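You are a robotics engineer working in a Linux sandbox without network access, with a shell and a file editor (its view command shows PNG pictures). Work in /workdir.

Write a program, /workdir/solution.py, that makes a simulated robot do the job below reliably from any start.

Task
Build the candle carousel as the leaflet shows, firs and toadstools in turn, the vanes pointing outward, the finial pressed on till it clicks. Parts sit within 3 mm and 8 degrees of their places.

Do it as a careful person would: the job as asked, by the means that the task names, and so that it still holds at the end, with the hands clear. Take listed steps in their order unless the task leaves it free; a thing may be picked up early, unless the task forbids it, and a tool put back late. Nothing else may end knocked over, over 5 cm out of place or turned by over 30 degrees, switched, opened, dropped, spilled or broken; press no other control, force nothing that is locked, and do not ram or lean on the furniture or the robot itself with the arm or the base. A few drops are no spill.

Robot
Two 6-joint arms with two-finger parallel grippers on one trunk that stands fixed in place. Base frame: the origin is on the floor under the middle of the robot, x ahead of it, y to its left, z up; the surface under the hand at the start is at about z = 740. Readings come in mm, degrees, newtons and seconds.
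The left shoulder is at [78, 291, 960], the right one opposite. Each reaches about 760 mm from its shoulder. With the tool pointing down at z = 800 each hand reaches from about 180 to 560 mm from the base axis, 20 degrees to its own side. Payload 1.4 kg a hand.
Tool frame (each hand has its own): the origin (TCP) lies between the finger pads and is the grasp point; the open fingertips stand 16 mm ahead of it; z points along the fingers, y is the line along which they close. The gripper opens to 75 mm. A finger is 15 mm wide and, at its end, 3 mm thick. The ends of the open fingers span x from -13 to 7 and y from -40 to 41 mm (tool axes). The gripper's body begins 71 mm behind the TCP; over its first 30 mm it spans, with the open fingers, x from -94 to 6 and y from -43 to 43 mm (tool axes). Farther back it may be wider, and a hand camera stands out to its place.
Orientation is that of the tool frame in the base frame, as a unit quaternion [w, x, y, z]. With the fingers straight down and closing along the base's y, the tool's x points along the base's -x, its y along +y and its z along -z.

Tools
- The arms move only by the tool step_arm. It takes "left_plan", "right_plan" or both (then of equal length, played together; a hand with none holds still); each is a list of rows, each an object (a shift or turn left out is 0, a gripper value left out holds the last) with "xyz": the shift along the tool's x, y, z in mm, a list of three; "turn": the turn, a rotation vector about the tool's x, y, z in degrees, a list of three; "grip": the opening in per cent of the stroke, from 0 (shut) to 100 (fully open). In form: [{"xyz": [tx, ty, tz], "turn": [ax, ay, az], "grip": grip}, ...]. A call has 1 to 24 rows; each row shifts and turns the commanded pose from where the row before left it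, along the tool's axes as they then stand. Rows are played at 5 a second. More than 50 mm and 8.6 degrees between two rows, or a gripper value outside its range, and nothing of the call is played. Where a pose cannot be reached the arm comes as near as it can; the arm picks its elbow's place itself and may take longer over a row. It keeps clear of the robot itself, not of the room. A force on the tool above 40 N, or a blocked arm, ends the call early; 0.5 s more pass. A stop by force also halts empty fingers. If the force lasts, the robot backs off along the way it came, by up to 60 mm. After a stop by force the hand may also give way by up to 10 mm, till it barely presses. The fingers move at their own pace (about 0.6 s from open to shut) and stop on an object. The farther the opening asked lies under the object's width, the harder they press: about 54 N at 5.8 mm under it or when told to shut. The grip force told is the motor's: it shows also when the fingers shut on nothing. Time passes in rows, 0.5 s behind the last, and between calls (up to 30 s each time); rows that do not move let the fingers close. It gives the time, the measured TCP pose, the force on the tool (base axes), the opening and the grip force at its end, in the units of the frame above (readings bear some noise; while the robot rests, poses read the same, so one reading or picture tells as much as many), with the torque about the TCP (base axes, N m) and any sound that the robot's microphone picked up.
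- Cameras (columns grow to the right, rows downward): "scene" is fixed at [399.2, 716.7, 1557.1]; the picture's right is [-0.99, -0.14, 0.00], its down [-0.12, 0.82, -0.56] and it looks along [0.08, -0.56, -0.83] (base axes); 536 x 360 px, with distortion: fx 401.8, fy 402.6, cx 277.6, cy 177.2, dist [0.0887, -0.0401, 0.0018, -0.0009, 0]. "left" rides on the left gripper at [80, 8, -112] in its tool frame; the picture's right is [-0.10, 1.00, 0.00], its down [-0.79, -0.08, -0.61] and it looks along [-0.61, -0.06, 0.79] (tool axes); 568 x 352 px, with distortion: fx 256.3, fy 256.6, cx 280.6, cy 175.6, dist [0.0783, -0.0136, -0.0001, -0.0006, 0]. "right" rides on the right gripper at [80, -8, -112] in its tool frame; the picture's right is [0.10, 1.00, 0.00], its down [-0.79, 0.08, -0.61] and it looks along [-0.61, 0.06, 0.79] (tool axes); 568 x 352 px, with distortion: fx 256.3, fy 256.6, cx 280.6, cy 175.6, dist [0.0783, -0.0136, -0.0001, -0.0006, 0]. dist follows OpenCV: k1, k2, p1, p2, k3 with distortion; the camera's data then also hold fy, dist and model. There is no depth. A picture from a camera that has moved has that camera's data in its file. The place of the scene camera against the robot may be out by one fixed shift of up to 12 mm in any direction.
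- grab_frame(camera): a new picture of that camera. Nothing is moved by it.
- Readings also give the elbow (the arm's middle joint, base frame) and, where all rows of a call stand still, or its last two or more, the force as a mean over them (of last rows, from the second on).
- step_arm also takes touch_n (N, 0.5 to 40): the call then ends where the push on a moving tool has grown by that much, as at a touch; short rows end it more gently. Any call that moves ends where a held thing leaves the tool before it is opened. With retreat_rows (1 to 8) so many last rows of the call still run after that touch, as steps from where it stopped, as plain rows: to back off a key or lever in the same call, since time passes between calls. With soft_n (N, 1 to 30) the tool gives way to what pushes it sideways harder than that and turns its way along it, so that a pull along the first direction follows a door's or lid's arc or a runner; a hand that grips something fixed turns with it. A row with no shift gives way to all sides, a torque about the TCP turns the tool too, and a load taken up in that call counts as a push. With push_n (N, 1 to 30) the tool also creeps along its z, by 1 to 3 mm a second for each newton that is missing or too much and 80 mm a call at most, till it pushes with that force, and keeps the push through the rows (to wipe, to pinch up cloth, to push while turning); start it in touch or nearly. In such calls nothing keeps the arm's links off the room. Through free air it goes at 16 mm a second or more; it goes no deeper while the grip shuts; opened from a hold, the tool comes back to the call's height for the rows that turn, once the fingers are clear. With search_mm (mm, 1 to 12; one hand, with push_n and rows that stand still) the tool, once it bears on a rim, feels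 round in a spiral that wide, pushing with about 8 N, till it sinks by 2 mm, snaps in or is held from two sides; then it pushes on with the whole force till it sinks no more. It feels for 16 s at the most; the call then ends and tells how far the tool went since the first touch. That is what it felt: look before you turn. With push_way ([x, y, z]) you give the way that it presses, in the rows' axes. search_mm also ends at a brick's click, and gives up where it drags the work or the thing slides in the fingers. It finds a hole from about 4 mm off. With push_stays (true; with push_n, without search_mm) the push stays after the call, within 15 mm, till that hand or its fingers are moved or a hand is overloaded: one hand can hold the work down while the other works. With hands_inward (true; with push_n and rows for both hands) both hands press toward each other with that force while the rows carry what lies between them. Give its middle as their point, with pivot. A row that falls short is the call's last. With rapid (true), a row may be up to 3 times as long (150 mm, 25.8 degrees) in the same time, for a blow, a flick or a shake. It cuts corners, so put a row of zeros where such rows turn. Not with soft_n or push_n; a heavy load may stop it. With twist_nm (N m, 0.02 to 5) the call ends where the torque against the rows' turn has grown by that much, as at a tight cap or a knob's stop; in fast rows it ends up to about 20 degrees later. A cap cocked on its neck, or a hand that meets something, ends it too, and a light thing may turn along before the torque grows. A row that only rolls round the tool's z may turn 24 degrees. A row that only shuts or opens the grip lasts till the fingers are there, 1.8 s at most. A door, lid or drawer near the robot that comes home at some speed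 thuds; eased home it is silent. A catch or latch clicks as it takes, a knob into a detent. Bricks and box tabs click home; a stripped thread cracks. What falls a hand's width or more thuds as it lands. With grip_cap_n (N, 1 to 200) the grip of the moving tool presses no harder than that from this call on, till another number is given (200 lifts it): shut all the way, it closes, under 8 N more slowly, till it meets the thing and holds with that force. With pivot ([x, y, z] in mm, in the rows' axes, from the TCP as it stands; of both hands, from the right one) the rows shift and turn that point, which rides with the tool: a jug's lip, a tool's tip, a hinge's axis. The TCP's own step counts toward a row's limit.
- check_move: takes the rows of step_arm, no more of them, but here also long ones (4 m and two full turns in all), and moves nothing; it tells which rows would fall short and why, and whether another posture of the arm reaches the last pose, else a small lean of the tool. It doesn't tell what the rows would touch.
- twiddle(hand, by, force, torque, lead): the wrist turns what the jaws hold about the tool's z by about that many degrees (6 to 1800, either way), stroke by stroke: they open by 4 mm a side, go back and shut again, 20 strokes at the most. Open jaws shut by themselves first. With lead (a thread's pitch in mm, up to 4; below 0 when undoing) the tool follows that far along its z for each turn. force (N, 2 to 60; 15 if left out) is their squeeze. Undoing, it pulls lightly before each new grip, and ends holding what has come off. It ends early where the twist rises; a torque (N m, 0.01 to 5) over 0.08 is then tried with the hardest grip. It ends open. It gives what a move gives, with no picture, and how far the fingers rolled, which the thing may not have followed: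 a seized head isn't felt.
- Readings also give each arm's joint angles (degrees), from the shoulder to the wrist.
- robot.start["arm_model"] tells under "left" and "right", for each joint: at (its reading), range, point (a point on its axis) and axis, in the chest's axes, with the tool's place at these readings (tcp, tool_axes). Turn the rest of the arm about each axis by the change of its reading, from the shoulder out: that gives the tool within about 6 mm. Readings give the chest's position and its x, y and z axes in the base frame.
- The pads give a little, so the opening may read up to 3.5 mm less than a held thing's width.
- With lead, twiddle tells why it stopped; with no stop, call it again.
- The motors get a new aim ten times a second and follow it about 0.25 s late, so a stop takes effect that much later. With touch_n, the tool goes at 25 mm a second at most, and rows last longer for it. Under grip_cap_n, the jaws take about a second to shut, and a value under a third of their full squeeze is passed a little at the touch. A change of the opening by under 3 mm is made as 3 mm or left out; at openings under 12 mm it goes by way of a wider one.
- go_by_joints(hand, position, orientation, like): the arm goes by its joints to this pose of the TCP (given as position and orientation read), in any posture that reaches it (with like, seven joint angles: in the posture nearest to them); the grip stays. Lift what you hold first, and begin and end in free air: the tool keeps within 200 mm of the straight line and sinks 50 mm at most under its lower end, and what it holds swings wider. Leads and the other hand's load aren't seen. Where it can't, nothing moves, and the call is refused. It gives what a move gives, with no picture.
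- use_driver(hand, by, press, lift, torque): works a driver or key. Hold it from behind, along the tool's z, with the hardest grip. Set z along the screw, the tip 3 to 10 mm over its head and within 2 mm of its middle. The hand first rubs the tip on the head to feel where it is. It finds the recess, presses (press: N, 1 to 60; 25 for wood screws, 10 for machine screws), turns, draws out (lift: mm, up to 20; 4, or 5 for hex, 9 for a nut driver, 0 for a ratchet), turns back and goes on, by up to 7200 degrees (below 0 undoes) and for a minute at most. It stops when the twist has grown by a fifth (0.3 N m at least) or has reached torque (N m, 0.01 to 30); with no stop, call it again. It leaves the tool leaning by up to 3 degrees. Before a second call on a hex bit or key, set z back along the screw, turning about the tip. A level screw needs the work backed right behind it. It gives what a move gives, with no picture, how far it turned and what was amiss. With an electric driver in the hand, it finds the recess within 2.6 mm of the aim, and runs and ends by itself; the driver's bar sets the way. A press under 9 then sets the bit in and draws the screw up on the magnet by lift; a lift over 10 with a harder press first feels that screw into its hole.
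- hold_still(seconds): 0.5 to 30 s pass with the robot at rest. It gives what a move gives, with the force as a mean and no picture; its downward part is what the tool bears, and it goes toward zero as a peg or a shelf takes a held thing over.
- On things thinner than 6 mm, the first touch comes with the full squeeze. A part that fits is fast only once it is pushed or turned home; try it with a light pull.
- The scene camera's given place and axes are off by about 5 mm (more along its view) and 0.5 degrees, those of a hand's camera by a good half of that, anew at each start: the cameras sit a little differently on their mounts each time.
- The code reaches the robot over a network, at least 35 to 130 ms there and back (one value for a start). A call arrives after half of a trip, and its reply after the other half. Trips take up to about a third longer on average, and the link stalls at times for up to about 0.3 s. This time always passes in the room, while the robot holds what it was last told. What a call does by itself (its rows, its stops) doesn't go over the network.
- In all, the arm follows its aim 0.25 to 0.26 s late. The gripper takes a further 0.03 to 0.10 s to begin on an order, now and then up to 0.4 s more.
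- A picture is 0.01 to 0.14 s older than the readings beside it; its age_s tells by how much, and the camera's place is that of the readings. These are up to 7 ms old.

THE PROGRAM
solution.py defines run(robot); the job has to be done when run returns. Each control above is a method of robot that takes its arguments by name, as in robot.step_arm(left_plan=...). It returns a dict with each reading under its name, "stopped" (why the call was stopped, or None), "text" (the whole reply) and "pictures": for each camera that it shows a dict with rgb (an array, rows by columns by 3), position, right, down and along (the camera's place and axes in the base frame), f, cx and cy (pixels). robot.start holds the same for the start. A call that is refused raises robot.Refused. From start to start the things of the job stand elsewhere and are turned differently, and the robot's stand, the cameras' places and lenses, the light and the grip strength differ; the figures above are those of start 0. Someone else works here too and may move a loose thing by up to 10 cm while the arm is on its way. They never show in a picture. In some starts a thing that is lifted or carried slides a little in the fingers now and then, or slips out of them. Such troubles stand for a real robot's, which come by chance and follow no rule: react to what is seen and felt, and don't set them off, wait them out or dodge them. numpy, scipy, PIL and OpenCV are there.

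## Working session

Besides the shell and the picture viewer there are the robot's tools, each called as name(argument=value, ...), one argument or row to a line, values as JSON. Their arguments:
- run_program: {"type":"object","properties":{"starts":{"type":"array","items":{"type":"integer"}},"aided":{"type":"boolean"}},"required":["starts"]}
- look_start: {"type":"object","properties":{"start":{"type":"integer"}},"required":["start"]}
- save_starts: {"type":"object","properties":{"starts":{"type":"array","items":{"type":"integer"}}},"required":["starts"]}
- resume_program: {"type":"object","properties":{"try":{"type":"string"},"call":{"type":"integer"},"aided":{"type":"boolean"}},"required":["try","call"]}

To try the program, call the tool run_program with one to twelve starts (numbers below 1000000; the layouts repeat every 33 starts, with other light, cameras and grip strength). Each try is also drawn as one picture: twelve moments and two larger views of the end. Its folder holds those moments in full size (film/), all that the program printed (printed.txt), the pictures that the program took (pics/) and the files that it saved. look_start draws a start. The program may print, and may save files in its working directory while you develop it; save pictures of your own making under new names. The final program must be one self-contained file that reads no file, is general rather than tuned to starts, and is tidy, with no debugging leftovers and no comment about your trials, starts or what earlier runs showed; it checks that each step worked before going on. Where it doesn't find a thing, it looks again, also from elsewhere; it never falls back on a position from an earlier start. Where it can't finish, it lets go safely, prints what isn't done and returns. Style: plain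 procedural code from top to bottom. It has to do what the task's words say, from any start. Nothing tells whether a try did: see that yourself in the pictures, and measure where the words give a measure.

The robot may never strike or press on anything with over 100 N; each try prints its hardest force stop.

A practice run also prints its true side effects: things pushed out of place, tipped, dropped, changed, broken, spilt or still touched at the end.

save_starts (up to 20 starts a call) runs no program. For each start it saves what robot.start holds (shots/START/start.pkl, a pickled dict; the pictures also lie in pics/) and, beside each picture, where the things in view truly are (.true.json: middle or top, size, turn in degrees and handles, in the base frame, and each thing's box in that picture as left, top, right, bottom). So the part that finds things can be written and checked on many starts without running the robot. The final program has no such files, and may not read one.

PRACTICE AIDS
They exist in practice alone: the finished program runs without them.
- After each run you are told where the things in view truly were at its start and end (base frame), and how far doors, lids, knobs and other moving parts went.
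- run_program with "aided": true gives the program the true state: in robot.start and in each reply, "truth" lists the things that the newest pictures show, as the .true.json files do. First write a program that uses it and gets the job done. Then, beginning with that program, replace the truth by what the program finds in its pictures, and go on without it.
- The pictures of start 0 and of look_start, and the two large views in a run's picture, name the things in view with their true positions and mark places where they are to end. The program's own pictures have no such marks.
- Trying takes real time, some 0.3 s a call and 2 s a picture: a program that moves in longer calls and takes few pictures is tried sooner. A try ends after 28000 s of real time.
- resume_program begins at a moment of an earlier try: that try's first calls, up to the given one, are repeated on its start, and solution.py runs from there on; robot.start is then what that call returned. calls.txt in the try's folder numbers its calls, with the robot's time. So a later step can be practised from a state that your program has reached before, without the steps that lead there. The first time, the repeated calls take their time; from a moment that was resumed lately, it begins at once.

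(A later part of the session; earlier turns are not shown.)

```bash
cd /workdir; cat src/a_base.py src/b_models.py
```

```text
"""Builds the candle carousel with two arms and their hand cameras.

All poses are 4 x 4 matrices in the kit's frame: its origin is on the mat under the middle of the carousel's base,
x points away from the robot and z up. Lengths are in mm and angles in degrees.
"""
import cv2
import numpy as np
from scipy.spatial import ConvexHull, cKDTree
from scipy.spatial.transform import Rotation

X, Y, UP = np.eye(3)
RANDOM = np.random.default_rng(0)


class Bag:
    """A plain record of named values."""

    def __init__(self, **values):
        vars(self).update(values)


class Setback(Exception):
    """A step that didn't work. The job goes on from the state that it left."""


# ---------------------------------------------------------------- poses

def norm(v):
    return np.linalg.norm(v, axis=-1)


def unit(v):
    v = np.asarray(v, float)
    return v / np.maximum(norm(v), 1e-12)[..., None]


def angle(a, b):
    return np.degrees(np.arccos(np.clip((unit(a) * unit(b)).sum(-1), -1, 1)))


def frame(shift=(0, 0, 0), R=np.eye(3)):
    T = np.zeros(np.broadcast_shapes(np.shape(shift)[:-1], np.shape(R)[:-2]) + (4, 4))
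    T[..., :3, :3], T[..., :3, 3], T[..., 3, 3] = R, shift, 1
    return T


def turn(vector):
    """The pure rotation about a rotation vector."""
    vector = np.array(vector, float)
    R = Rotation.from_rotvec(vector.reshape(-1, 3), degrees=True).as_matrix()
    return frame(R=R.reshape(vector.shape + (3,)))


def tilt(a, b):
    """The least rotation that takes one direction to another."""
    return turn(unit(np.cross(a, b)) * angle(a, b)[..., None])


def spin(degrees, axis=UP):
    return turn(np.multiply.outer(degrees, axis))


def turn_vector(T):
    return Rotation.from_matrix(T[..., :3, :3].reshape(-1, 3, 3)).as_rotvec(degrees=True).reshape(T.shape[:-2] + (3,))


def inv(T):
    R = np.swapaxes(T[..., :3, :3], -1, -2)
    return frame(-(R @ T[..., :3, 3:])[..., 0], R)


def apply(T, points):
    points = np.asarray(points, float)
    if points.ndim == 1:
        return T[..., :3, :3] @ points + T[..., :3, 3]
    return points @ np.swapaxes(T[..., :3, :3], -1, -2) + T[..., None, :3, 3]


def nudged(T, step, pivot=(0, 0, 0)):
    """The pose shifted and turned by a six-vector in the outer axes, about one of its own points."""
    centre = apply(T, pivot)
    return frame(centre + step[..., :3]) @ turn(step[..., 3:]) @ frame(-centre) @ T


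def offset(T, goal, pivot=(0, 0, 0)):
    """The six-vector that nudges a pose onto a goal."""
    return np.concatenate([apply(goal, pivot) - apply(T, pivot), turn_vector(goal @ inv(T))], -1)


def grid(*values):
    """All combinations of the values, one array for each."""
    return [a.ravel() for a in np.meshgrid(*values, indexing='ij')]


# ---------------------------------------------------------------- shapes
# A shape has convex solids, for hiding and collisions, and samples of its edges, for matching with pictures.
# An edge sample is a row: point, tangent, the normals of the faces to its left and right, their materials,
# whether it shows from the front too, and its length.

WOOD, MAT, RED, GREEN, WHITE, GOLD, DARK, ANY, PALE, BRIGHT = range(10)


def ring(radius, count, z=0, phase=0):
    a = np.radians(phase) + np.arange(count) * 2 * np.pi / count
    return np.c_[radius * np.cos(a), radius * np.sin(a), np.full(count, float(z))]


def rectangle(length, width):
    return np.array([(-length, -width), (length, -width), (length, width), (-length, width)]) / 2


def pieces_along(length, step):
    return max(1, int(round(length / step)))


def edge(a, b, normals, materials, shows, step):
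    count = pieces_along(norm(b - a), step)
    rest = np.r_[unit(b - a), np.ravel(normals), materials, shows, norm(b - a) / count]
    return np.c_[a + np.outer((np.arange(count) + 0.5) / count, b - a), np.tile(rest, (count, 1))]


def piece(edges=(), solids=()):
    return Bag(edges=np.concatenate([np.zeros((0, 16)), *edges]), solids=list(solids))


def lathe(profile, materials, step=1.5):
    """A turned body. The profile runs upward as (radius, height); materials has one entry for each band."""
    profile = np.array([(0, profile[0][1]), *profile, (0, profile[-1][1])], float)
    materials = np.broadcast_to(materials, len(profile) - 1)
    along = unit(np.diff(profile, axis=0))
    edges, solids = [], []

    def normals(band, count, phase=0):
        return ring(along[band, 1], count, -along[band, 0], phase)

    for k, ((r0, z0), (r1, z1)) in enumerate(zip(profile, profile[1:])):
        if k and r0:
            count = max(16, pieces_along(2 * np.pi * r0, step))
            shows = along[k] @ along[k - 1] < 0.75 or materials[k] != materials[k - 1]
            rest = np.tile([materials[k], materials[k - 1], shows, 2 * np.pi * r0 / count], (count, 1))
            edges.append(np.c_[ring(r0, count, z0), ring(1, count, 0, 90), normals(k, count), normals(k - 1, count), rest])
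        if z1 > z0:
            length = np.hypot(r1 - r0, z1 - z0)
            count = pieces_along(length, step)
            rest = np.c_[ring(along[k, 0], 40, along[k, 1]), normals(k, 40, -4.5), normals(k, 40, 4.5),
                         np.tile([materials[k], materials[k], 0, length / count], (40, 1))]
            for share in (np.arange(count) + 0.5) / count:
                edges.append(np.c_[ring(r0 + share * (r1 - r0), 40, z0 + share * (z1 - z0)), rest])
            sides = 12 if max(r0, r1) < 20 else 24
            solids.append(np.r_[ring(r0, sides, z0), ring(r1, sides, z1)])
    return piece(edges, solids)


def prism(outline, z0, z1, top=WOOD, side=WOOD, step=2.0):
    """An upright prism over a convex outline that runs anticlockwise."""
    low, high = (np.c_[np.asarray(outline)[:, :2], np.full(len(outline), z)] for z in (z0, z1))
    out = np.cross(unit(low - np.roll(low, 1, 0)), UP)
    edges = []
    for k in range(len(low)):
        edges += [edge(high[k - 1], high[k], (UP, out[k]), (top, side), 1, step),
                  edge(low[k - 1], low[k], (out[k], -UP), (side, top), 1, step),
                  edge(low[k - 1], high[k - 1], (out[k - 1], out[k]), (side, side), out[k - 1] @ out[k] < 0.6, step)]
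    return piece(edges, [np.r_[low, high]])


def loft(sections, material, step=1.5):
    """A body through convex cross-sections that run anticlockwise as seen from the last one."""
    here = np.array(sections, float)
    ahead = np.roll(here, -1, 1)
    sides = unit(np.cross(ahead[1:] - here[:-1], here[1:] - ahead[:-1]))
    end = np.broadcast_to(unit(np.cross(here[0, 1] - here[0, 0], here[0, 2] - here[0, 1])), sides[:1].shape)
    faces = np.concatenate([-end, sides, end])
    edges = []
    for i, k in np.ndindex(here.shape[:2]):
        edges.append(edge(here[i, k], ahead[i, k], (faces[i + 1, k], faces[i, k]), (material, material), 0, step))
        if i:
            edges.append(edge(here[i - 1, k], here[i, k], (faces[i, k - 1], faces[i, k]), (material, material), 0, step))
    return piece(edges, [np.r_[a, b] for a, b in zip(here, here[1:])])


def patch(outline, z, inside, outside, facing=1):
    """A hole or a print in a level face that looks up (1) or down (-1)."""
    corners = np.c_[np.asarray(outline)[::facing, :2], np.full(len(outline), z)]
    return piece([edge(corners[k - 1], corners[k], [facing * UP] * 2, (inside, outside), 1, 1.2)
                  for k in range(len(corners))])


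def hole(diameter, z, outside=WOOD, facing=1):
    return patch(ring(diameter / 2 / np.cos(np.pi / 16), 16), z, DARK, outside, facing)


def placed(body, T):
    edges = body.edges.copy()
    edges[:, :3] = apply(T, edges[:, :3])
    edges[:, 3:12] = (edges[:, 3:12].reshape(-1, 3, 3) @ T[:3, :3].T).reshape(-1, 9)
    return Bag(edges=edges, solids=[apply(T, solid) for solid in body.solids])


def at(x, y, z=0):
    return frame((x, y, z))


def block(xs, ys, zs):
    return np.transpose(grid(xs, ys, zs)).astype(float)


def skin(solids, step=2.5):
    """Points about so far apart on the surface of solids."""
    faces = np.concatenate([solid[ConvexHull(solid).simplices] for solid in solids])
    area = norm(np.cross(faces[:, 1] - faces[:, 0], faces[:, 2] - faces[:, 0])) / 2
    faces = np.repeat(faces, np.ceil(4 * area / step ** 2).astype(int), axis=0)
    points = np.r_[np.concatenate(solids), np.einsum('nk,nkj->nj', RANDOM.dirichlet([1, 1, 1], len(faces)), faces)]
    return points[np.unique(np.round(points / step), axis=0, return_index=True)[1]]


def shape(*pieces, flat=()):
    """Joins pieces into one shape; those under flat add their edges only."""
    solids = [solid for p in pieces for solid in p.solids]
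    hulls = [np.unique(ConvexHull(solid).equations.round(4), axis=0) for solid in solids]
    most = max(map(len, hulls))
    middles = np.array([(solid.min(0) + solid.max(0)) / 2 for solid in solids])
    corners = np.concatenate(solids)
    centre = (corners.min(0) + corners.max(0)) / 2
    return Bag(edges=np.concatenate([p.edges for p in (*pieces, *flat)]), solids=solids, skin=skin(solids),
               planes=np.array([hull[np.arange(most) % len(hull)] for hull in hulls]), middles=middles,
               radii=np.array([norm(solid - middle).max() for solid, middle in zip(solids, middles)]),
               corners=corners[ConvexHull(corners).vertices], middle=centre, radius=norm(corners - centre).max())


def gap_to(body, points):
    """About how far the nearest of the points is outside a shape."""
    points = points[norm(points - body.middle) < body.radius + 10]
    return (body.planes[..., :3] @ points.T + body.planes[..., 3:]).max(1).min(initial=10)


# ---------------------------------------------------------------- the kit, its parts and the grippers

TABLE_Z = -9.0
MAT_X, MAT_Y = (-213.3, 115.6), (-399.6, 399.6)
BASE_TOP = 17.7
CUPS = ring(76.15, 4, 0, 45)
PILLAR_HOLES = [at(0, -68), at(0, 68)]
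FIGURE_RACK = [at(-63.3, y) for y in (184, 238, 292, 346)]
VANE_BLOCKS = [at(x, y) for x in (-63.3, 2.7, 68.7) for y in (-165.2, -285.2)]
CANDLE_RACK = [at(-163.3, y) for y in (-75, -25, 25, 75)]
PILLAR_RACK = [at(36.7, y, 1) for y in (297, 353)]
SPINDLE_BLOCK = at(36.7, 200)


def kit_shape():
    cup = [lathe([(10.35, BASE_TOP), (10.35, 29.7)], GOLD), hole(13.9, 29.7, GOLD)]
    vane_block = [prism(rectangle(20, 20), 0, 14), patch(rectangle(6.1, 6.1), 14, DARK, WOOD)]
    return shape(
        prism(ring(95.3 / np.cos(np.pi / 8), 8, 0, 22.5), 0, BASE_TOP, WOOD, ANY),
        lathe([(7.8, BASE_TOP), (7.8, 29.6)], GOLD), hole(5.4, 29.6, GOLD),
        *[placed(p, frame(place)) for p in cup for place in CUPS],
        *[placed(hole(7.6, BASE_TOP), T) for T in PILLAR_HOLES],
        *[placed(prism(rectangle(10, 50), 0, 5), spin(a) @ at(101, 0)) for a in (0, 90, 180, 270)],
        placed(prism(rectangle(24.2, 210), 0, 10), at(-63.3, 265)), *[placed(hole(6.1, 10), T) for T in FIGURE_RACK],
        placed(prism(rectangle(40, 40), 0, 20), SPINDLE_BLOCK), placed(hole(6.3, 20), SPINDLE_BLOCK),
        placed(prism(rectangle(28, 200), 0, 10), at(-163.3, 0)), placed(lathe([(2.5, 0), (2.5, 12)], WOOD), at(-153.3, -190)),
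        placed(prism(rectangle(26.2, 90), 0, 14), at(36.7, 325)),
        *[placed(p, T) for p in vane_block for T in VANE_BLOCKS],
        flat=[prism(block(MAT_X, MAT_Y, 0)[[0, 2, 3, 1]], TABLE_Z, 0, MAT, ANY, step=4)])


def turntable_shape():
    profile = [(1.3, 0), (2.87, 2), (2.87, 26), (48, 26), (48, 33.8), (8.8, 33.8), (6.9, 40),
               (6.9, 80.2), (4.4, 85), (2.87, 85), (2.87, 148), (1.3, 150)]
    return shape(lathe(profile, [GOLD] * 3 + [RED, RED, WHITE] + [WOOD] * 4 + [GOLD] * 3),
                 *[placed(hole(5.6, 33.8, WHITE), frame(place)) for place in ring(33, 4)])


def fir_shape():
    profile = [(2, 0), (2.66, 1), (2.66, 7.5), (5.8, 7.5), (5.8, 18.1), (12.2, 18.1), (6.9, 30.2), (10.2, 30.2),
               (5, 41.2), (7.7, 41.2), (0.4, 54.4)]
    return shape(lathe(profile, [ANY] * 5 + [GREEN] * 7))


def toadstool_shape():
    profile = [(2, 0), (2.66, 1), (2.66, 7.4), (7, 7.4), (6.9, 27.5), (12.4, 27.5), (12.4, 30.2), (11.4, 32),
               (9.3, 36), (5.3, 38.8), (0.5, 40)]
    return shape(lathe(profile, [ANY] * 3 + [WHITE] * 2 + [RED] * 7))


def pillar_shape():
    return shape(lathe([(2.5, 0), (3.4, 1), (3.4, 13), (8.5, 13), (8.5, 24.6), (5.6, 31), (7.3, 45), (7.55, 60),
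                        (7.3, 77), (5.5, 92), (7.95, 98.2), (7.95, 107.7), (2.88, 107.7), (2.88, 118.8),
                        (2.2, 119.8)], WOOD))


def candle_shape():
    return shape(lathe([(5.9, 0), (6.9, 1.5), (6.9, 56), (1.1, 64)], RED))


def beam_shape():
    half = np.array([(78, -9), (81, -6), (81, 6), (78, 9)])
    holes = [placed(hole(diameter, z, RED, facing), at(x, 0))
             for x, diameter in ((-68, 6.25), (0, 7.2), (68, 6.25)) for z, facing in ((9, 1), (0, -1))]
    return shape(prism(np.r_[half, -half], 0, 9, RED, RED), *holes)


def hub_shape():
    profile = [(7, 0), (7, 12), (37, 12), (37, 24), (7, 24), (5, 40), (2.6, 40), (2.6, 47), (1.9, 48)]
    socket = patch(rectangle(6.16, 6.16), 24, DARK, WOOD)
    return shape(lathe(profile, [WOOD, WOOD, RED, RED] + [WOOD] * 6),
                 *[placed(socket, spin(a) @ at(28, 0)) for a in range(0, 360, 60)])


BLADE = at(0, 0, 20.15) @ spin(25.2, X)


def vane_shape():
    half = np.array([(5.8, -4.4), (24.1, -11.1), (66, -18), (73.1, -11)])
    blade = prism(np.r_[half, [(75, 0)], half[::-1] * (1, -1)], -0.95, 0.95, WOOD, ANY)
    star = ring(8, 10, 0, 90) * np.tile([1, 0.47], 5)[:, None] + 56 * X
    peg = loft([np.c_[rectangle(side, side), [z] * 4] for side, z in ((3.9, 2), (5.9, 3.3), (5.9, 13.4))], WOOD, 1)
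    prints = [patch(star, 0.95 * facing, RED, WOOD, facing) for facing in (1, -1)]
    return shape(peg, prism(rectangle(11.5, 11.5), 13.4, 27, step=1), *[placed(p, BLADE) for p in (blade, *prints)])


BALL = 9.6


def finial_shape():
    a = np.linspace(-np.arcsin(BALL / 11.7), 1.48, 16)
    return shape(lathe(11.7 * np.c_[np.cos(a), np.sin(a) - np.sin(a[0])], GOLD), hole(5.7, 0, GOLD, -1))


def finger_shape(side):
    """One finger in the tool's frame with the gripper shut."""
    sections = [[(far, side * inner, z), (7.8, side * inner, z), (7.8, side * outer, z),
                 (far, side * (inner + 2.5), z)][::side]
                for z, far, inner, outer in ((-55.5, -78.8, 1.9, 24.3), (-36, -51.3, 2.7, 16.5),
                                             (-12.9, -29.4, 0.7, 6.8), (13.6, -4.6, -0.45, 2.15))]
    return shape(loft(sections, DARK), piece(solids=[block((-97, 8), (0, side * 28), (-72, -55))]))


def palm_shape(body):
    """The gripper's body, the wrist and the camera on its stalk, in the tool's frame."""
    wrist = np.r_[ring(36, 8, -200), ring(36, 8, -100)] - 44 * X
    camera = [block((-20, 80), (-16, 16), (-136, -116)), block((72, 104), (-24, 24), (-138, -106))]
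    return shape(piece(solids=[*body.solids, wrist, *camera]))


KIT = kit_shape()
SHAPES = dict(turntable=turntable_shape(), fir=fir_shape(), toadstool=toadstool_shape(), pillar=pillar_shape(),
              candle=candle_shape(), beam=beam_shape(), hub=hub_shape(), vane=vane_shape(), finial=finial_shape())
COUNTS = dict(turntable=1, fir=2, toadstool=2, pillar=2, candle=4, beam=1, hub=1, vane=6, finial=1)
FINGERS = {side: finger_shape(side) for side in (-1, 1)}
BODY = shape(piece(solids=[block((-97, 8), (-52, 52), (-101, -65))]))
PALM = palm_shape(BODY)
STAND = shape(piece(solids=[block((-90, 163), (-420, 420), (800, 858))]))
```

```bash
cd /workdir; cat src/h_plan.py
```

```text
# ---------------------------------------------------------------- ways to hold the parts
# A set of grasps has the tool's poses on the part (T), the part's width between the fingers, and a cost for each.

OPENING, RELEASE, BACK_OFF = 14.0, 9.0, 45.0
ROUND = spin(np.arange(0, 360, 10))
SYMMETRY = dict({kind: ROUND for kind in SHAPES}, beam=np.array([np.eye(4), spin(180), FLIPPED_BEAM, FLIPPED_BEAM @ spin(180)]),
                vane=spin([0]))


def suits(kind, grasp, width):
    """Whether the open gripper gets to a grasp from outside the part, and closes without meeting another bit of it."""
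    points = apply(inv(grasp), SHAPES[kind].skin[::2])
    folded = np.c_[points[:, 0], abs(points[:, 1]) - width / 2, points[:, 2]]
    inside = (abs(points[:, 0]) < 15) & (folded[:, 1] < OPENING / 2) & (points[:, 2] < 18 - BACK_OFF)
    return (not inside.any() and gap_to(FINGERS[1], folded) > -1.1 and gap_to(PALM, points) > 6
            and all(gap_to(FINGERS[1], folded + (0, -OPENING / 2, back)) > 2 for back in (10, 20, 35)))


def grasp_set(rows):
    return Bag(**dict(zip(('T', 'width', 'cost'), map(np.array, zip(*rows)))))


def blindness(kind, grasp):
    """A cost for a grasp in which the hand's camera looks along an upright part, and so cannot see how it leans."""
    sight = angle(grasp[:3, :3] @ (80, 0, -112), UP)
    return 8 * (1 - ramp(sight, 15, 45)) * (kind in ('fir', 'toadstool', 'pillar', 'candle'))


def grasps_at(kind, spots):
    """The grasps that close along the y axis of the spots, from all round that axis and at several depths."""
    return grasp_set([(T, width, cost + 0.5 * abs(depth - depths[0]) + blindness(kind, T))
                      for spot, width, cost, depths in spots
                      for pitch, depth in zip(*grid(range(-180, 180, 10), depths))
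                      for T in [spot @ pointing(0, pitch) @ at(0, 0, -depth)] if suits(kind, T, width)])


def both_ways(spot, *rest):
    return [(spot, *rest), (spot @ spin(180), *rest)]


SPOTS = dict(
    turntable=[(at(0, 0, 68), 13.8, 0, (2,)), (at(0, 0, 125), 5.7, 6, (2,))],
    fir=[(at(0, 0, 19), 24.4, 0, (6, 10)), (at(0, 0, 30.5), 20.4, 8, (7,)), (at(0, 0, 10.5), 11.6, 4, (8, 11))],
    toadstool=[(at(0, 0, 29), 24.8, 0, (2, 8)), (at(0, 0, 16), 14, 0, (6, 10))],
    pillar=[(at(0, 0, 62), 15.1, 0, (2, 8)), (at(0, 0, 102), 15.9, 5, (3, 8))],
    candle=[(at(0, 0, 45), 13.8, 0, (2, 8)), (at(0, 0, 52), 13.8, 2, (6, 10)), (at(0, 0, 12), 13.8, 8, (2, 8))],
    beam=[(at(x, 0, 4.5), 18, abs(x) / 12, (10.5, 8)) for x in (-45, -25, 25, 45)]
    + [(at(x, 0, 4.5) @ spin(90, X), 9, 6, (5,)) for x in (-40, 40)],
    hub=[(at(0, 0, 34), 11.8, 0, (9, 11)), (at(-26, 0, 18) @ spin(90, X), 12, 8, (5,)),
         (at(-26, 0, 18) @ spin(-90, X), 12, 8, (5,))],
    vane=both_ways(at(0, 0, 22.5), 11.6, 2, (10,)) + both_ways(BLADE @ at(62, 0), 36, 8, (8, 11))
    + both_ways(BLADE @ at(30, 0) @ spin(90, X), 2, 5, (8, 12)) + both_ways(BLADE @ at(58, 0) @ spin(90, X), 2, 7, (8, 13, 18))
    + [(at(0, 0, 6) @ spin(a), 5.9, 12, (10,)) for a in (0, 90, 180, 270)],
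    finial=[(at(0, 0, BALL), 24, 0, (10, 8))])
PINCHES = {kind: [(*spot[:3], spot[3][0]) for spot in spots] for kind, spots in SPOTS.items()}
PINCHES['vane'] += (both_ways(at(0, 0, 14.5) @ spin(90, X), 25, 6, 7) + both_ways(at(0, 0, 20), 11.6, 2, 8)
                    + both_ways(BLADE @ at(26, 0), 23, 6, 8) + both_ways(BLADE @ at(44, 0), 30, 6, 8)
                    + both_ways(BLADE @ at(44, 0) @ spin(90, X), 2, 5, 12))
GRASPS = {kind: grasps_at(kind, spots) for kind, spots in SPOTS.items()}
AXLES = dict(turntable=GRASPS['turntable'], hub=grasps_at('hub', [(at(0, 0, 35), 11.2, 0, (9,)), (at(0, 0, 44), 5.2, 3, (10,))]))


def hold_of(hand):
    return grasp_set([(inv(hand.held.T), hand.width, 0)])


# ---------------------------------------------------------------- choosing how to take, to pass and to set a part

SWAP_COST, TURN_COST, TOO_DEAR = 22, 18, 58
PUSHES = dict({kind: (3, 6, 9) for kind in SHAPES}, finial=(6, 12, 16, 20, 24, 28, 32, 20, 32))


def strain(hand, q):
    """A cost for joints that are near their limits, near the robot's body or where something went wrong before."""
    cost = 0.4 * np.maximum(0, 14 - joint_room(q)) + 0.02 * abs(q[..., 4]) + 0.02 * abs(q[..., 5])
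    cost += 1.5 * np.maximum(0, 4 - joint_room(q))
    cost += 0.5 * np.maximum(0, -28 - q[..., 1]) + 0.8 * np.maximum(0, -48 - q[..., 2])
    return cost + sum(15 * np.exp(-(norm(q - bad) / 20) ** 2) for bad in hand.shunned)


def tightness(spare):
    return np.where(spare > 0, 12 / (1 + np.maximum(spare, 0)) - 1, np.inf)


def pose_costs(hand, tools, gaps, around, lift, slack=0, load=None, push=0):
    """Costs of tool poses that the open hand enters along its fingers, pushes down at and leaves upward.

    There is a row of poses for each gap. The cost is infinite where a pose won't do or its row has better ones.
    """
    costs, spare = np.full(tools.shape[:2], np.inf), np.full(tools.shape[:2], 10.0)
    q = np.zeros(tools.shape[:2] + (4, 6))
    near = joint_room(joints_for(hand, tools)) > -2 * slack
    T = tools[near]
    q[near] = joints_for(hand, np.stack([T, T @ at(0, 0, -15), at(0, 0, lift) @ T, T @ at(0, 0, -BACK_OFF)], 1))
    near[near] = joint_room(q[near]).min(1) > -2 * slack
    near[near] = joint_room(q[near, 0] + strain_for(q[near, 0], push)) > -2 * slack - 2
    costs[near] = strain(hand, q[near]).max(1)
    for stations, stride, keep in (((0,), 12, 60), ((0, 2, 3), 5, 12), ((0,), 1, 4), ((1, 2, 3), 2, 2)):
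        total = costs + tightness(spare)
        np.put_along_axis(costs, np.argsort(total, 1)[:, keep:], np.inf, 1)
        rows, columns = np.nonzero(np.isfinite(costs + total))
        for station, first in zip(*grid(stations, range(0, len(rows), 150))):
            some = rows[first:first + 150], columns[first:first + 150]
            here = room_at(hand, around, q[(*some, station)], gaps[some[0]], load, stride)
            spare[some] = np.minimum(spare[some], here + slack)
    return costs + tightness(spare)


def best_poses(hand, poses, grasps, opening, around, lift, slack=0, push=0):
    """For each grasp the cost and the index of the best one of a part's poses."""
    costs = pose_costs(hand, poses @ grasps.T[:, None], grasps.width + opening, around, lift, slack, push=push)
    return costs.min(1), costs.argmin(1)


def seat_poses(kind, seats):
    return np.concatenate([world(seat) @ SYMMETRY[kind] for seat in seats])


def takes_from(kind, T, width):
    """How the other hand may take a part that is held so: costs, and poses on the part, for each grasp and spin."""
    grasps = GRASPS[kind]
    takes = SYMMETRY[kind][::1 + len(SYMMETRY[kind]) * len(grasps.T) // 3000] @ grasps.T[:, None]
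    fingers = [FINGERS[side].skin + (0, side * gap / 2, -back) for side in (-1, 1) for gap, back in
               ((width, 0), (width + RELEASE, 0), (width + RELEASE, 20))]
    giver = cKDTree(np.concatenate([*fingers, thinned(PALM.skin, 1.3)]), balanced_tree=False)
    spare = np.where(angle((inv(T) @ takes)[..., :3, 2], UP) > 50, 10.0, 0)
    for opening, back, stride in ((OPENING, 0, 12), (0, 0, 3), (OPENING, 0, 3), (OPENING, 20, 6)):
        some = np.nonzero(spare > 0)
        points, needs = gripper_points(grasps.width[some[0]] + opening, stride)
        points = apply(inv(T) @ takes[some] @ at(0, 0, -back), points)
        spare[some] = np.minimum(spare[some], (giver.query(points, distance_upper_bound=40)[0] - 2 * needs + 1.5).min(1, initial=10))
    return tightness(spare) + 1.5 * np.maximum(0, 8 - spare) + grasps.cost[:, None], takes


def has_leeway(hand, tools):
    """Whether the arm has some degrees to spare at tool poses, and where it backs off from them."""
    able = joint_room(joints_for(hand, tools)) > 5
    able[able] = joint_room(joints_for(hand, tools[able] @ at(0, 0, -BACK_OFF))) > 5
    return able


def meeting_tools(job, hand):
    """Many poses of a tool in the free air between the two arms, all well within its reach."""
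    places = apply(job.stand.T, RANDOM.uniform((300, -110, 930), (470, 110, 1100), (80000, 3)))
    tools = frame(places, Rotation.random(len(places), random_state=RANDOM).as_matrix())
    return tools[has_leeway(hand, tools)]


def meeting(job, kind, giver, T, width, take, take_width, arounds):
    """The cost and the giver's tool pose of the best place to pass a part from one grasp to another."""
    taker = other(job, giver)
    tools = np.array([giver.meetings, giver.meetings @ inv(T) @ take])
    tools = tools[:, has_leeway(taker, tools[1])]
    if tools.shape[1] < 4:
        return np.inf, None
    q = [joints_for(hand, poses) for hand, poses in zip((giver, taker), tools)]
    best = np.argsort(strain(giver, q[0]) + strain(taker, q[1]))[:16]
    load = apply(inv(T), SHAPES[kind].corners)
    costs = sum(pose_costs(hand, poses[best, None], np.full(len(best), gap + OPENING), arounds[hand], 0, -2, load)[:, 0]
                for hand, poses, gap, load in zip((giver, taker), tools, (width, take_width), (load, None)))
    a, b = (body_points(hand, joints[best], 0, None, 12) for hand, joints in zip((giver, taker), q))
    apart = norm(a[0][:, :, None] - b[0][:, None]) - a[1][:, None] - b[1]
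    costs[np.minimum(apart[:, -10:].min((1, 2)), apart[:, :, -10:].min((1, 2))) < 10] = np.inf
    return costs.min() / 2, tools[0, best[costs.argmin()]]


def best_swap(job, kind, giver, T, width, endings, arounds, limit, twice):
    """The best change of hands after which a part can be set, at once or with a second change, or None."""
    taker, widths = other(job, giver), GRASPS[kind].width
    costs, takes = takes_from(kind, T, width)
    best, tries = Bag(cost=limit), 0
    totals = SWAP_COST + costs + (SWAP_COST + endings[giver].min() if twice else endings[taker][:, None])
    order = np.argsort((totals + twice * RANDOM.uniform(0, 10, costs.shape)).ravel())
    for k, j in zip(*np.unravel_index(order, costs.shape)):
        if not totals[k, j] < best.cost - 1 or tries > (5 if twice else 12):
            break
        cost, tool = meeting(job, kind, giver, T, width, takes[k, j], widths[k], arounds)
        tries += 0.04 if tool is None else 0.4 if cost == np.inf else 1
        cost += SWAP_COST + costs[k, j] + (0 if twice else endings[taker][k])
        if twice and cost < best.cost:
            back = best_swap(job, kind, taker, takes[k, j], widths[k], endings, arounds, best.cost - cost, False)
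            cost += back.cost if back else np.inf
        if cost < best.cost:
            best = Bag(cost=cost, tool=tool, T=takes[k, j], width=widths[k])
    return best if best.cost < limit else None


def endings_for(job, kind, seats, arounds):
    """For each hand and grasp, what it costs to set a part on the best of the seats."""
    return {hand: GRASPS[kind].cost + best_poses(hand, seat_poses(kind, seats), GRASPS[kind], RELEASE, arounds[hand],
                                                 seats[0].depth + 14, 0, max(PUSHES[kind]))[0] for hand in job.hands}


def exact_picks(hand, part, around, slack):
    grasps, spins = GRASPS[part.kind], SYMMETRY[part.kind]
    costs, best = best_poses(hand, world(part) @ spins, grasps, OPENING, around, 35, slack)
    return [Bag(part=part, hand=hand, T=spins[best[k]] @ grasps.T[k], width=grasps.width[k], number=k,
                effort=costs[k] + grasps.cost[k] / 2) for k in np.nonzero(np.isfinite(costs))[0]]


def between_pads(points, margin):
    """Which points in the tool's frame lie between the fingers, with the fingers' outline grown by a margin."""
    x, _, z = np.moveaxis(points, -1, 0)
    return (z < 13.5 + margin) & (x < 8 + margin) & (x > 0.94 * z - 17.5 - margin) & (z > -40 - 10 * margin)


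def span(body, poses, margin=1.5):
    """Where a shape begins and ends along the line of closing, for poses of it in the tool's frame."""
    points = apply(poses, body.skin[::1 + len(body.skin) // 1500])
    within = between_pads(points, margin)
    return np.where(within, points[..., 1], 99).min(-1), np.where(within, points[..., 1], -99).max(-1)


def skewed_picks(hand, part, around, slack, count=80000):
    """Picks that close somewhat askew on a part. The fingers hold it so, or turn it straight as they shut."""
    rows = RANDOM.integers(len(PINCHES[part.kind]), size=count)
    places, widths, costs, depths = (np.array(column)[rows] for column in zip(*PINCHES[part.kind]))
    skews, shallow = RANDOM.normal(size=(count, 3)) * (17, 0, 17), RANDOM.uniform(-3, 4, count)
    T = (RANDOM.choice(SYMMETRY[part.kind], count) @ places @ turn(skews) @ pointing(0, RANDOM.uniform(-180, 180, count))
         @ frame(np.outer(np.minimum(depths + shallow, np.maximum(depths, 11.5)), -UP)))
    some = np.nonzero((norm(skews) < 42) & (T[:, :3, 2] @ world(part)[2, :3] < -0.5))[0]
    some = some[joint_room(joints_for(hand, world(part) @ T[some])) > -slack][:2000]
    low, high = span(part.shape, inv(T[some]))
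    T, spans, excess = T[some] @ frame(np.outer(low + high, Y / 2)), high - low, high - low - widths[some]
    costs = (costs + 0.35 * norm(skews) + shallow)[some] + np.where((spans > 0) & (excess < 16), 0.3 * abs(excess), np.inf)
    costs += pose_costs(hand, world(part) @ T[:, None], spans + OPENING, around, 35, slack)[:, 0]
    return [Bag(part=part, hand=hand, T=T[k], width=spans[k], number=None, effort=costs[k] + 8)
            for k in np.argsort(costs)[:40] if costs[k] < np.inf and suits(part.kind, T[k], spans[k])]


def add_onward_costs(job, picks, endings, arounds):
    """Notes what it costs to set the part after each pick: at once or, for the easiest picks, by changing hands."""
    least = min(costs.min() for costs in endings.values())
    for pick in picks:
        pick.onward = np.inf if pick.number is None else endings[pick.hand][pick.number]
    for twice, count in ((False, 12), (True, 6)):
        for pick in sorted(picks, key=lambda pick: pick.effort + RANDOM.uniform(0, 4))[:count]:
            limit = min(3 * TOO_DEAR, *[p.effort + p.onward for p in picks]) - pick.effort
            if limit > (1 + twice) * SWAP_COST + least + 8:
                swap = best_swap(job, pick.part.kind, pick.hand, pick.T, pick.width, endings, arounds, limit, twice)
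                pick.onward = swap.cost if swap else pick.onward


def pick_cost(pick):
    return pick.effort + min(pick.onward, 3 * TOO_DEAR)


def plan_pick(job, parts, seats):
    """The part, the hand and the grasp with which one of the seats is filled most easily, or None."""
    arounds = {hand: surroundings(job, hand, partner=()) for hand in job.hands}
    endings, picks = endings_for(job, parts[0].kind, seats, arounds), []
    for picker, slack in ((exact_picks, 0), (skewed_picks, 0), (exact_picks, 2), (skewed_picks, 2), (skewed_picks, 3)):
        if not picks or not slack and min(map(pick_cost, picks)) > TOO_DEAR:
            more = [pick for part in parts for hand in job.hands
                    for pick in picker(hand, part, surroundings(job, hand, [part], partner=()), slack)]
            add_onward_costs(job, more, endings, arounds)
            picks += more
    return min(picks, key=pick_cost, default=None)


def plan_seating(job, hand, seats, slack=1.0):
    """The cost, the seat and the part's pose on it for the best way to set what a hand holds."""
    kind, around = hand.held.kind, surroundings(job, hand, partner=())
    poses = seat_poses(kind, seats)
    cost, k = best_poses(hand, poses, hold_of(hand), RELEASE, around, seats[0].depth + 14, slack, max(PUSHES[kind]))
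    return Bag(cost=cost[0], seat=seats[k[0] * len(seats) // len(poses)], T=poses[k[0]])


def plan_turn(job, hand, seats):
    """The cost and the degrees of the best turn of the seats' wheel after which a held part can be set."""
    wheel, pose, turns = seats[0].parent, seats[0].parent.T, []
    for degrees in (-135, -90, -60, -30, 30, 60, 90, 135, 180):
        wheel.T = pose @ spin(degrees)
        turns.append(Bag(cost=TURN_COST + abs(degrees) / 6 + plan_seating(job, hand, seats).cost, degrees=degrees))
    wheel.T = pose
    return min(turns, key=lambda turn: turn.cost)


def plan_swap(job, hand, seats, limit):
    kind, hold = hand.held.kind, hold_of(hand)
    arounds = {h: surroundings(job, h, [hand.held], partner=()) for h in job.hands}
    endings = endings_for(job, kind, seats, arounds)
    return (best_swap(job, kind, hand, hold.T[0], hand.width, endings, arounds, limit, False)
            or best_swap(job, kind, hand, hold.T[0], hand.width, endings, arounds, limit, True))
```

```bash
cd /workdir; cat src/j_steps.py
```

```text
# ---------------------------------------------------------------- taking, passing and setting the parts

def reach_for(job, hand, part, grasp, measure):
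    """Brings the open fingers round a part from just before it, and again while they end too far off.

    A first run ends short of the part, to learn how far the arm falls off its aim.
    """
    aim_off, blocked = np.zeros(6), 0
    for short, gain in ((24, 0.8), (0, 0.9), (0, 0.7), (0, 0.6), (0, 0)):
        goal = world(part) @ grasp @ at(0, 0, -short)
        path = run_up(hand, goal, (short / 2 - 33) * goal[:3, 2], 3) + aim_off
        if not (follow(job, hand, path[:1], 12) and play(job, hand, path)):
            raise Setback(f'the {hand.name} hand was stopped on its way to the {part.kind}')
        measure()
        goal = world(part) @ grasp @ at(0, 0, -short)
        miss = apply(inv(goal), tool_pose(hand)[:3, 3])
        DEBUG('reach', miss, quiet=True)  #DEV
        blocked += not short and miss[2] < -6
        if not short and (abs(miss) < (1.6, 2.2, 1.8)).all() or blocked > 1:
            break
        held_back = 0 if short else min(miss[2] + 3, 0)
        aim_off += gain * np.nan_to_num(joints_for(hand, goal @ at(0, 0, held_back)) - hand.q)
    DEBUG('reached', part.kind, gain, miss)  #DEV
    if norm(miss) > 5:
        back_off(job, hand)
        raise Setback(f'the {hand.name} hand does not get round the {part.kind}')


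def back_off(job, hand):
    for distance in (BACK_OFF, 30, 18):
        if glide(job, hand, tool_pose(hand) @ at(0, 0, -distance), 5):
            return


def close_on(job, hand, part, grasp, width):
    """Shuts the fingers on a part, which then rides with the hand."""
    set_grip(job, hand, 0)
    pose = inv(tool_pose(hand)) @ world(part)
    part.T, part.parent = frame(-Y * apply(pose @ grasp, (0, 0, 0))) @ pose, hand.tool
    hand.held, hand.width, part.studied = part, width, False


def open_and_leave(job, hand, width):
    """Opens the fingers a little and draws them back."""
    set_grip(job, hand, width + RELEASE)
    back_off(job, hand)


def draw_up(job, hand, height):
    """Lifts the held part, with a tremble that frees a peg from its hole. Lets go of one that stays stuck."""
    part, start = hand.held, tool_pose(hand)
    for tremble in (2.5, 4, 4):
        for share, slack in ((1, 4), (0.8, 4), (0.65, 4), (1, 30)):
            rise = share * height + start[2, 3] - tool_pose(hand)[2, 3]
            if glide(job, hand, at(0, 0, rise) @ tool_pose(hand), 2.5, tremble, slack):
                break
        view = look(job, hand)
        DEBUG('lift', height, tool_pose(hand)[:3, 3] - start[:3, 3], hand.force, quiet=tool_pose(hand)[2, 3] - start[2, 3] > height - 8)  #DEV
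        if tool_pose(hand)[2, 3] - start[2, 3] > max(0.6 * height, height - 14):
            return view
        play(job, hand, [hand.q])
    forget(job, part)
    open_and_leave(job, hand, hand.width + 3)
    raise Setback(f'the {part.kind} does not come up')


def roomiest_gap(job, pick):
    """The opening that keeps the fingers the farthest from all things on their way in, with nothing else between them."""
    tool, around = world(pick.part) @ pick.T, surroundings(job, pick.hand, partner=())
    others = apply(inv(tool), surroundings(job, pick.hand, [pick.part], partner=())[0].tree.data)
    widest = 2 * abs(others[between_pads(others, 0), 1]).min(initial=37.5)

    def merit(gap):
        points, needs = gripper_points(gap)
        points = apply(tool @ frame(np.outer((0, 12, 24, 36), -UP)), points)
        return 4 * room(around, points, needs, 4).min() + around[0].tree.query(points[:, needs < 5])[0].min() - gap / 50

    return max(np.minimum(pick.width + OPENING + np.arange(0, 21, 4), max(widest, pick.width + OPENING)), key=merit)


def take(job, pick):
    hand, part = pick.hand, pick.part

    def measure(doubt=0.5, widths=(3, 1.5)):
        view = look(job, hand)
        lines = fit_together(job, [view], [], [loose(part, spread(doubt, 2 * doubt), part.shape.middle)], widths)
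        return view, agreement(lines)

    rest(job, other(job, hand))
    set_grip(job, hand, roomiest_gap(job, pick))
    travel(job, hand, joints_for(hand, world(part) @ pick.T @ at(0, 0, -BACK_OFF)))
    before = part.T  #DEV
    view, (match, count) = measure(1.2, (7, 5, 3, 1.5))
    DEBUG('before', part.kind, round(match, 2), count, view.found, offset(before, part.T, part.shape.middle))  #DEV
    if match < 0.33 and count > 15:
        PICTURE('gone', [view], apply(part.T, part.shape.middle), [part])  #DEV
        forget(job, part)
    notice_moves(job, view)
    if part not in job.parts:
        raise Setback(f'the {part.kind} is not where it was')
    reach_for(job, hand, part, pick.T, measure)
    close_on(job, hand, part, pick.T, pick.width)
    excess = hand.gap + SQUEEZE - pick.width
    if hand.gap < EMPTY or excess > 3.5 or excess < -1.6 and pick.number is not None:
        DEBUG('gap', hand.gap, pick.width)  #DEV
        forget(job, part)
        open_and_leave(job, hand, max(pick.width, hand.gap) + 3)
        raise Setback(f'the fingers did not close well on the {part.kind}')
    middle = apply(world(part), part.shape.middle)
    view = draw_up(job, hand, 178 - middle[2] if part.kind in ('beam', 'hub') and norm(middle[:2]) < 12 else 35)
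    check_hold(job, hand, [view])
    PICTURE('took', [view], apply(world(part), part.shape.middle), [part], 90)  #DEV


def fingers_apart(giver, tool, width):
    """How far a hand's fingers are from those of another that is shut to a width at a tool pose."""
    ours, theirs = (np.concatenate([apply(pose, FINGERS[side].skin + side * gap / 2 * Y) for side in (-1, 1)])
                    for pose, gap in ((world(giver.tool), giver.gap), (tool, width)))
    return cKDTree(ours).query(theirs)[0].min()


def hand_over(job, giver, swap):
    taker, part = other(job, giver), giver.held

    def measure():
        meet_views(job, giver, both_views(job))
        if fingers_apart(giver, world(part) @ swap.T, swap.width) < 2.5:
            back_off(job, taker)
            raise Setback(f'the {part.kind} has slid in the {giver.name} hand')

    part.studied = False
    rest(job, taker)
    set_grip(job, taker, swap.width + OPENING)
    travel(job, giver, joints_for(giver, swap.tool))
    travel(job, taker, joints_for(taker, world(part) @ swap.T @ at(0, 0, -BACK_OFF)))
    measure()
    reach_for(job, taker, part, swap.T, measure)
    PICTURE('swap', both_views(job), apply(world(part), part.shape.middle), [part], 70)  #DEV
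    set_grip(job, taker, 0)
    DEBUG('swap', round(fingers_apart(giver, world(taker.tool), swap.width), 1), swap.width, taker.gap)  #DEV
    if abs(taker.gap + SQUEEZE - swap.width) > 4 or taker.gap < EMPTY:
        open_and_leave(job, taker, max(swap.width, taker.gap) + 4)
        raise Setback(f'the {taker.name} hand did not get the {part.kind}')
    close_on(job, taker, part, swap.T, swap.width)
    giver.held = None
    open_and_leave(job, giver, giver.width + 3)
    meet_views(job, taker, both_views(job))
    rest(job, giver)
    taker.fix = np.eye(4)


def lay_down(job, hand):
    """Puts the held part on a free bit of the mat, as nearly at rest as the hand can."""
    rest(job, other(job, hand))
    part, around = hand.held, surroundings(job, hand)
    tools = frame(RANDOM.uniform((-190, -380, 0), (90, 380, 0), (3000, 3))) @ pointing(*RANDOM.uniform((-120, -15), (120, 40), (3000, 2)).T)
    tools[:, 2, 3] += 2 - ground_gap(part.shape, tools @ part.T)
    middles = apply(tools @ part.T, part.shape.middle)
    usable = around[0].tree.query(middles)[0] > min(part.shape.radius, 35) + 20
    costs = middles[:, 2] + np.where(usable, 0, np.inf)
    best = np.argsort(costs)[:150]
    for lift in (0, 6, 15):
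        costs[best] = pose_costs(hand, at(0, 0, lift) @ tools[best, None], np.full(len(best), hand.width + RELEASE), around,
                                 40, 0, load_points(hand))[:, 0] + 4 * middles[best, 2]
        if np.isfinite(costs[best]).any():
            tool = at(0, 0, lift) @ tools[best[costs[best].argmin()]]
            travel(job, hand, joints_for(hand, at(0, 0, 40) @ tool))
            look(job, hand)
            glide(job, hand, tool, 4)
            forget(job, part)
            open_and_leave(job, hand, hand.width + 3)
            return
    raise Setback(f'there is no room to lay the {part.kind} down')


def height_over(goal, part):
    return world(part)[2, 3] - world(goal)[2, 3]


def observe(job, hand, goal, depth, guides, anew=False):
    """Brings the other camera to watch a goal, and finds the held part and the guides in both cameras' views."""
    mouth = world(goal)[:3, 3] + (depth + 8) * UP
    view = watch(job, other(job, hand), mouth, height_over(goal, hand.held) + 3, anew)
    views = [look(job, hand), view]
    check_hold(job, hand, views)
    follow_wheels(job, views, guides)
    check_hold(job, hand, views, guides)
    PICTURE('over', views, mouth, [hand.held, *guides])  #DEV


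def line_up(job, hand, goal, height, guides, tremble):
    """Brings the held part to a height right over its goal: it comes down again and again, aiming off by its last miss."""
    part = hand.held
    mouths = block((-68, 0, 68), 0, 0) if part.kind == 'beam' else np.zeros((1, 3))

    def wanted(rise):
        poses = world(goal) @ SYMMETRY[part.kind]
        return at(0, 0, rise) @ poses[norm(turn_vector(poses @ inv(world(part)))).argmin()] @ inv(part.T)

    path, blocked = run_up(hand, wanted(height + 3), 9 * UP, tremble), 0
    log = []  #DEV
    for gain in (1, 0.8, 0.5, 0.4, 0.35, 0.3, 0.3):
        if not (follow(job, hand, path[:1], 12) if norm(path[0] - hand.aim) > 4 else True) or not play(job, hand, path):
            raise Setback(f'the {part.kind} was stopped over its place')
        check_hold(job, hand, both_views(job), guides, (0.7, 1))
        miss = apply(world(part), mouths) - apply(wanted(height) @ part.T, mouths)
        log.append(miss[len(miss) // 2].round(1))  #DEV
        aside, above = norm(miss[:, :2]).max(), miss[:, 2].mean()
        if aside < 0.8 and above < 2.5 or aside < 2.5 and above < -5.5:
            break
        blocked = blocked + 1 if above > 6 else 0
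        if blocked > 1 and gain < 0.6:
            DEBUG('line_up', *log, hand.aim - hand.q, hand.force)  #DEV
            raise Setback(f'something is in the way of the {part.kind}')
        path += gain * np.nan_to_num(joints_for(hand, wanted(height)) - hand.q)
    DEBUG('line_up', *log)  #DEV


def enter(job, hand, goal, depth, guides, tremble=4.2, enough=1.8):
    """Gets the held part's peg into its hole, or its hole onto its peg, which it meets so far above its goal."""
    part = hand.held
    for anew in (False, True, False, True):
        line_up(job, hand, goal, depth + 2, guides, tremble)
        for push, rows, wiggle in ((height_over(goal, part) - depth + 5, 2, 0), (1, 4, 2.5), (3, 3, 1.5)):
            sink(job, hand, push, rows, wiggle)
            check_hold(job, hand, both_views(job), guides, (0.7, 1))
            DEBUG('entry', offset(world(goal), world(part))[:3] - depth * UP, hand.force)  #DEV
            inside, aside = depth - height_over(goal, part), norm(offset(world(goal), world(part))[:2])
            if inside > enough + 1.5 * ramp(aside, 1.2, 2.2):
                return
            if wiggle and inside < 1.5:
                break
        glide(job, hand, at(0, 0, 10) @ tool_pose(hand))
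        if anew:
            observe(job, hand, goal, depth, guides, anew)
        else:
            follow_wheels(job, both_views(job), guides)
    raise Setback(f'the {part.kind} does not go into its place')


def thread_beam(job, hand, pose, guides):
    """Lowers the beam over the spindle's tip to just above the pillars. Returns its goal on their pins."""
    turntable, pillars = seated(job, 'turntable')[0], seated(job, 'pillar')
    tip = node(frame(apply(turntable.T, 150 * UP) * (1, 1, 0)) @ pose)
    enter(job, hand, tip, SEATS['beam'].depth, guides, enough=3.5)
    goal = node(frame(np.mean([apply(pillar.T, 118 * UP) for pillar in pillars], 0) * (1, 1, 0)) @ pose)
    glide(job, hand, at(0, 0, 24) @ goal.T @ inv(hand.held.T), 4)
    return goal


def push_home(job, hand, goal, depth, guides):
    """Pushes the held part down, ever harder, until the pictures show it home or the finial has clicked."""
    part = hand.held
    sink(job, hand, height_over(goal, part) + 2, 8, 1.8)
    easy = hand.aim
    for force in PUSHES[part.kind]:
        press(job, hand, easy, force)
        if part.kind == 'finial' and job.clicked:
            DEBUG('clicked', force)  #DEV
            return
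        check_hold(job, hand, both_views(job), guides, (0.7, 1))
        DEBUG('pushed', force, offset(world(goal), world(part)), hand.force, job.clicked, hand.q.round())  #DEV
        height, aside = height_over(goal, part), norm(offset(world(goal), world(part))[:2])
        if part.kind != 'finial' and height < 1.3 and aside < 8:
            return
        if aside > 8 or aside > 3 and height > depth / 2:
            break
    if aside > 8 or height > 3.5 or part.kind == 'finial':
        raise Setback(f'the {part.kind} does not go home')


def is_home(part):
    """Whether a seated part is on its seat."""
    pose = inv(part.seat.T) @ part.T
    turned = norm(turn_vector(pose)) if part.kind in ('vane', 'beam') else angle(pose[:3, 2], UP)
    return norm(apply(pose, SEATS[part.kind].depth * UP / 2) - SEATS[part.kind].depth * UP / 2) < 2.5 and turned < 7.5


def unseat(job, part):
    for rider in riders(job, part):
        forget(job, rider)
    part.T, part.parent, part.seat, part.steady = world(part), None, None, False


def sitting_match(job, part, views):
    """Fits a part, from its seat on, to the views. Returns how well it then matches them."""
    guides, part.T = [part.parent] if part.parent else [], part.seat.T.copy()
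    follow_wheels(job, views, [part, *guides])
    others = [body for body in with_riders(job, guides) if body is not part]
    match, count = agreement(fit_together(job, views, others, [loose(part, spread(1.5, 3))], (5, 3, 2, 1.2)), part)
    DEBUG('left', part.kind, round(match, 2), count, offset(part.seat.T, part.T), [offset(np.eye(4), g.T) for g in guides])  #DEV
    PICTURE('left', views[:2], apply(world(part), SEATS[part.kind].depth * UP), [part, *guides])  #DEV
    return match if count > 15 else SEEN


def examine(job, part):
    """Checks that a part which was let go sits on its seat, in doubt from other sides too. If not, it counts as loose."""
    match = sitting_match(job, part, both_views(job))
    if part.kind == 'finial' and job.clicked:
        return
    if match < SEEN or not is_home(part):
        match = sitting_match(job, part, look_round(job, world(part)[:3, 3]))
    if match < SEEN - 0.06:
        forget(job, part)
        raise Setback(f'the {part.kind} is not on its seat')
    if not is_home(part):
        unseat(job, part)
        raise Setback(f'the {part.kind} does not sit right')
    part.steady = part.kind in ('pillar', 'candle', 'beam')


def set_on(job, hand, seating):
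    """Sets the held part on a seat, with the other hand's camera watching, and lets go of it."""
    part, seat = hand.held, seating.seat
    guides = seated(job, *GUIDES.get(part.kind, []))
    set_world(seat, seating.T)
    rest(job, other(job, hand))
    above = joints_for(hand, frame(np.outer(seat.depth + np.array([22, 18, 14]), UP)) @ seating.T @ inv(part.T))
    travel(job, hand, above[np.minimum(joint_room(above), 0).argmax()])
    observe(job, hand, seat, seat.depth, guides)
    if plan_seating(job, hand, [seat], 1.8).cost == np.inf or norm(offset(seating.T, world(seat))[:3]) > 12:
        raise Setback(f'the {part.kind} has slid, or its seat has turned away')
    goal, depth = seat, seat.depth
    job.clicked &= part.kind != 'finial'
    try:
        if part.kind == 'beam':
            goal, depth = thread_beam(job, hand, seating.T, guides), 12.1
        elif part.kind == 'hub':
            goal = node(frame(apply(guides[0].T, 150 * UP) * (1, 1, 0)) @ seating.T)
        enter(job, hand, goal, depth, guides, 3 if part.kind == 'beam' else 4.2)
        push_home(job, hand, goal, depth, guides)
    except Setback:
        job.unsure = True
        if hand.held and height_over(seat, part) < seat.depth + 8:
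            draw_up(job, hand, seat.depth + 18 - height_over(seat, part))
        raise
    play(job, hand, [hand.q])
    hand.held, part.T, part.parent, part.seat = None, seat.T.copy(), seat.parent, seat
    open_and_leave(job, hand, hand.width)
    examine(job, part)


def presence(job, part, views):
    """How well a seated part matches the better ones of some views, and how many samples say so."""
    pose = part.T
    lines = fit([(view, part) for view in views], [swaying(part)], scene(job))[0]
    part.T = pose
    return agreement(sorted(lines, key=lambda line: line.match.mean())[len(lines) // 3:])


def review(job):
    """Looks at the carousel from all sides, and gives up the parts that are plainly no longer on it."""
    job.unsure, hands = False, [hand for hand in job.hands if not hand.held]
    views = [view for hand in hands for view in look_round(job, 150 * UP, hand)]
    if len(views) < 2:
        return
    follow_wheels(job, views[::len(hands)], seated(job, *WHEELS))
    for part in seated(job, *SEATS):
        match, count = presence(job, part, views) if part in job.parts else (1, np.inf)
        REVIEW.append(f'{part.kind[:3]} {match:.2f}/{count}')  #DEV
        if match < SEEN or count < 25:
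            match, count = presence(job, part, views + [view for hand in hands for view in look_at_part(job, hand, part)])
            REVIEW.append(f'>> {match:.2f}/{count}')  #DEV
        if match < 0.3 and count > 20:
            forget(job, part)
    DEBUG('review', len(views), *[REVIEW.pop(0) for _ in REVIEW[:]])  #DEV
    PICTURE('review', views[::len(hands)], 100 * UP, seated(job, *SEATS), 120)  #DEV
    find_seated(job, views)


def turn_wheel(job, wheel, degrees):
    """Turns the turntable or the hub by its axle."""
    grasps, strokes = AXLES[wheel.kind], []
    path = wheel.T @ spin(np.linspace(0, degrees, 5))
    for hand in [hand for hand in job.hands if not hand.held]:
        tools = path[:, None, None] @ ROUND @ grasps.T[:, None]
        q = joints_for(hand, tools)
        usable = (joint_room(q).min(0) > 3) & (abs(np.diff(q, axis=0)).max((0, 3)) < 40)
        tools[0][~usable] = np.nan
        costs = pose_costs(hand, tools[0], grasps.width + OPENING, surroundings(job, hand, [wheel], partner=()), 0)
        fixed = surroundings(job, hand, with_riders(job, [wheel]), partner=())
        for k, j in zip(*np.nonzero(np.isfinite(costs))):
            leaving = joints_for(hand, tools[-1, k, j] @ at(0, 0, -BACK_OFF))
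            if joint_room(leaving) > 0:
                spare = room_at(hand, fixed, np.r_[q[1:, k, j], [leaving]], grasps.width[k] + OPENING, None, 3)
                cost = costs[k, j] + grasps.cost[k] + tightness(spare.min()) + strain(hand, q[-1, k, j])
                strokes.append(Bag(cost=cost, hand=hand, T=ROUND[j] @ grasps.T[k], width=grasps.width[k]))
    stroke = min(strokes, key=lambda stroke: stroke.cost, default=None)
    if stroke is None or stroke.cost == np.inf:
        raise Setback(f'there is no way to turn the {wheel.kind}')
    hand, axle = stroke.hand, node(frame(wheel.T[:3, 3]) @ tilt(wheel.T[:3, 2], UP) @ frame(R=wheel.T[:3, :3]), kind=wheel.kind)
    DEBUG('turn', wheel.kind, degrees, hand.name, round(stroke.cost), stroke.T[:3, 3], angle(stroke.T[:3, 2], -UP))  #DEV
    rest(job, other(job, hand))
    set_grip(job, hand, stroke.width + OPENING)
    travel(job, hand, joints_for(hand, axle.T @ stroke.T @ at(0, 0, -BACK_OFF)))
    look(job, hand)
    reach_for(job, hand, axle, stroke.T, lambda: look(job, hand))
    set_grip(job, hand, 0)
    grip = inv(axle.T) @ tool_pose(hand)
    rows = joints_for(hand, axle.T @ spin(np.linspace(0, degrees, int(abs(degrees) / 3) + 2)[1:]) @ grip)
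    play(job, hand, shaken(rows, 1, 1) + hand.aim - hand.q)
    wheel.T = wheel.T @ spin(turn_vector(inv(axle.T) @ tool_pose(hand) @ inv(grip))[2])
    play(job, hand, [hand.q])
    open_and_leave(job, hand, stroke.width + 3)
    inspect_wheel(job, hand, wheel)


def inspect_wheel(job, hand, wheel):
    """Finds how a wheel stands, from above."""
    target = apply(wheel.T, MARKS[wheel.kind].point)
    poses = view_poses(hand, target, 220, 300)
    cost = angle(poses.ways, -UP) + 0.2 * poses.distance + 20 * poses.across
    view = go_and_look(job, hand, poses, cost, target + ring(30, 6, 8), with_riders(job, [wheel]))
    if view is not None:
        find_spin(job, [view], wheel)
        fit_together(job, [view], with_riders(job, [wheel]))
        PICTURE('wheel', [view], target, with_riders(job, [wheel]), 90)  #DEV
```

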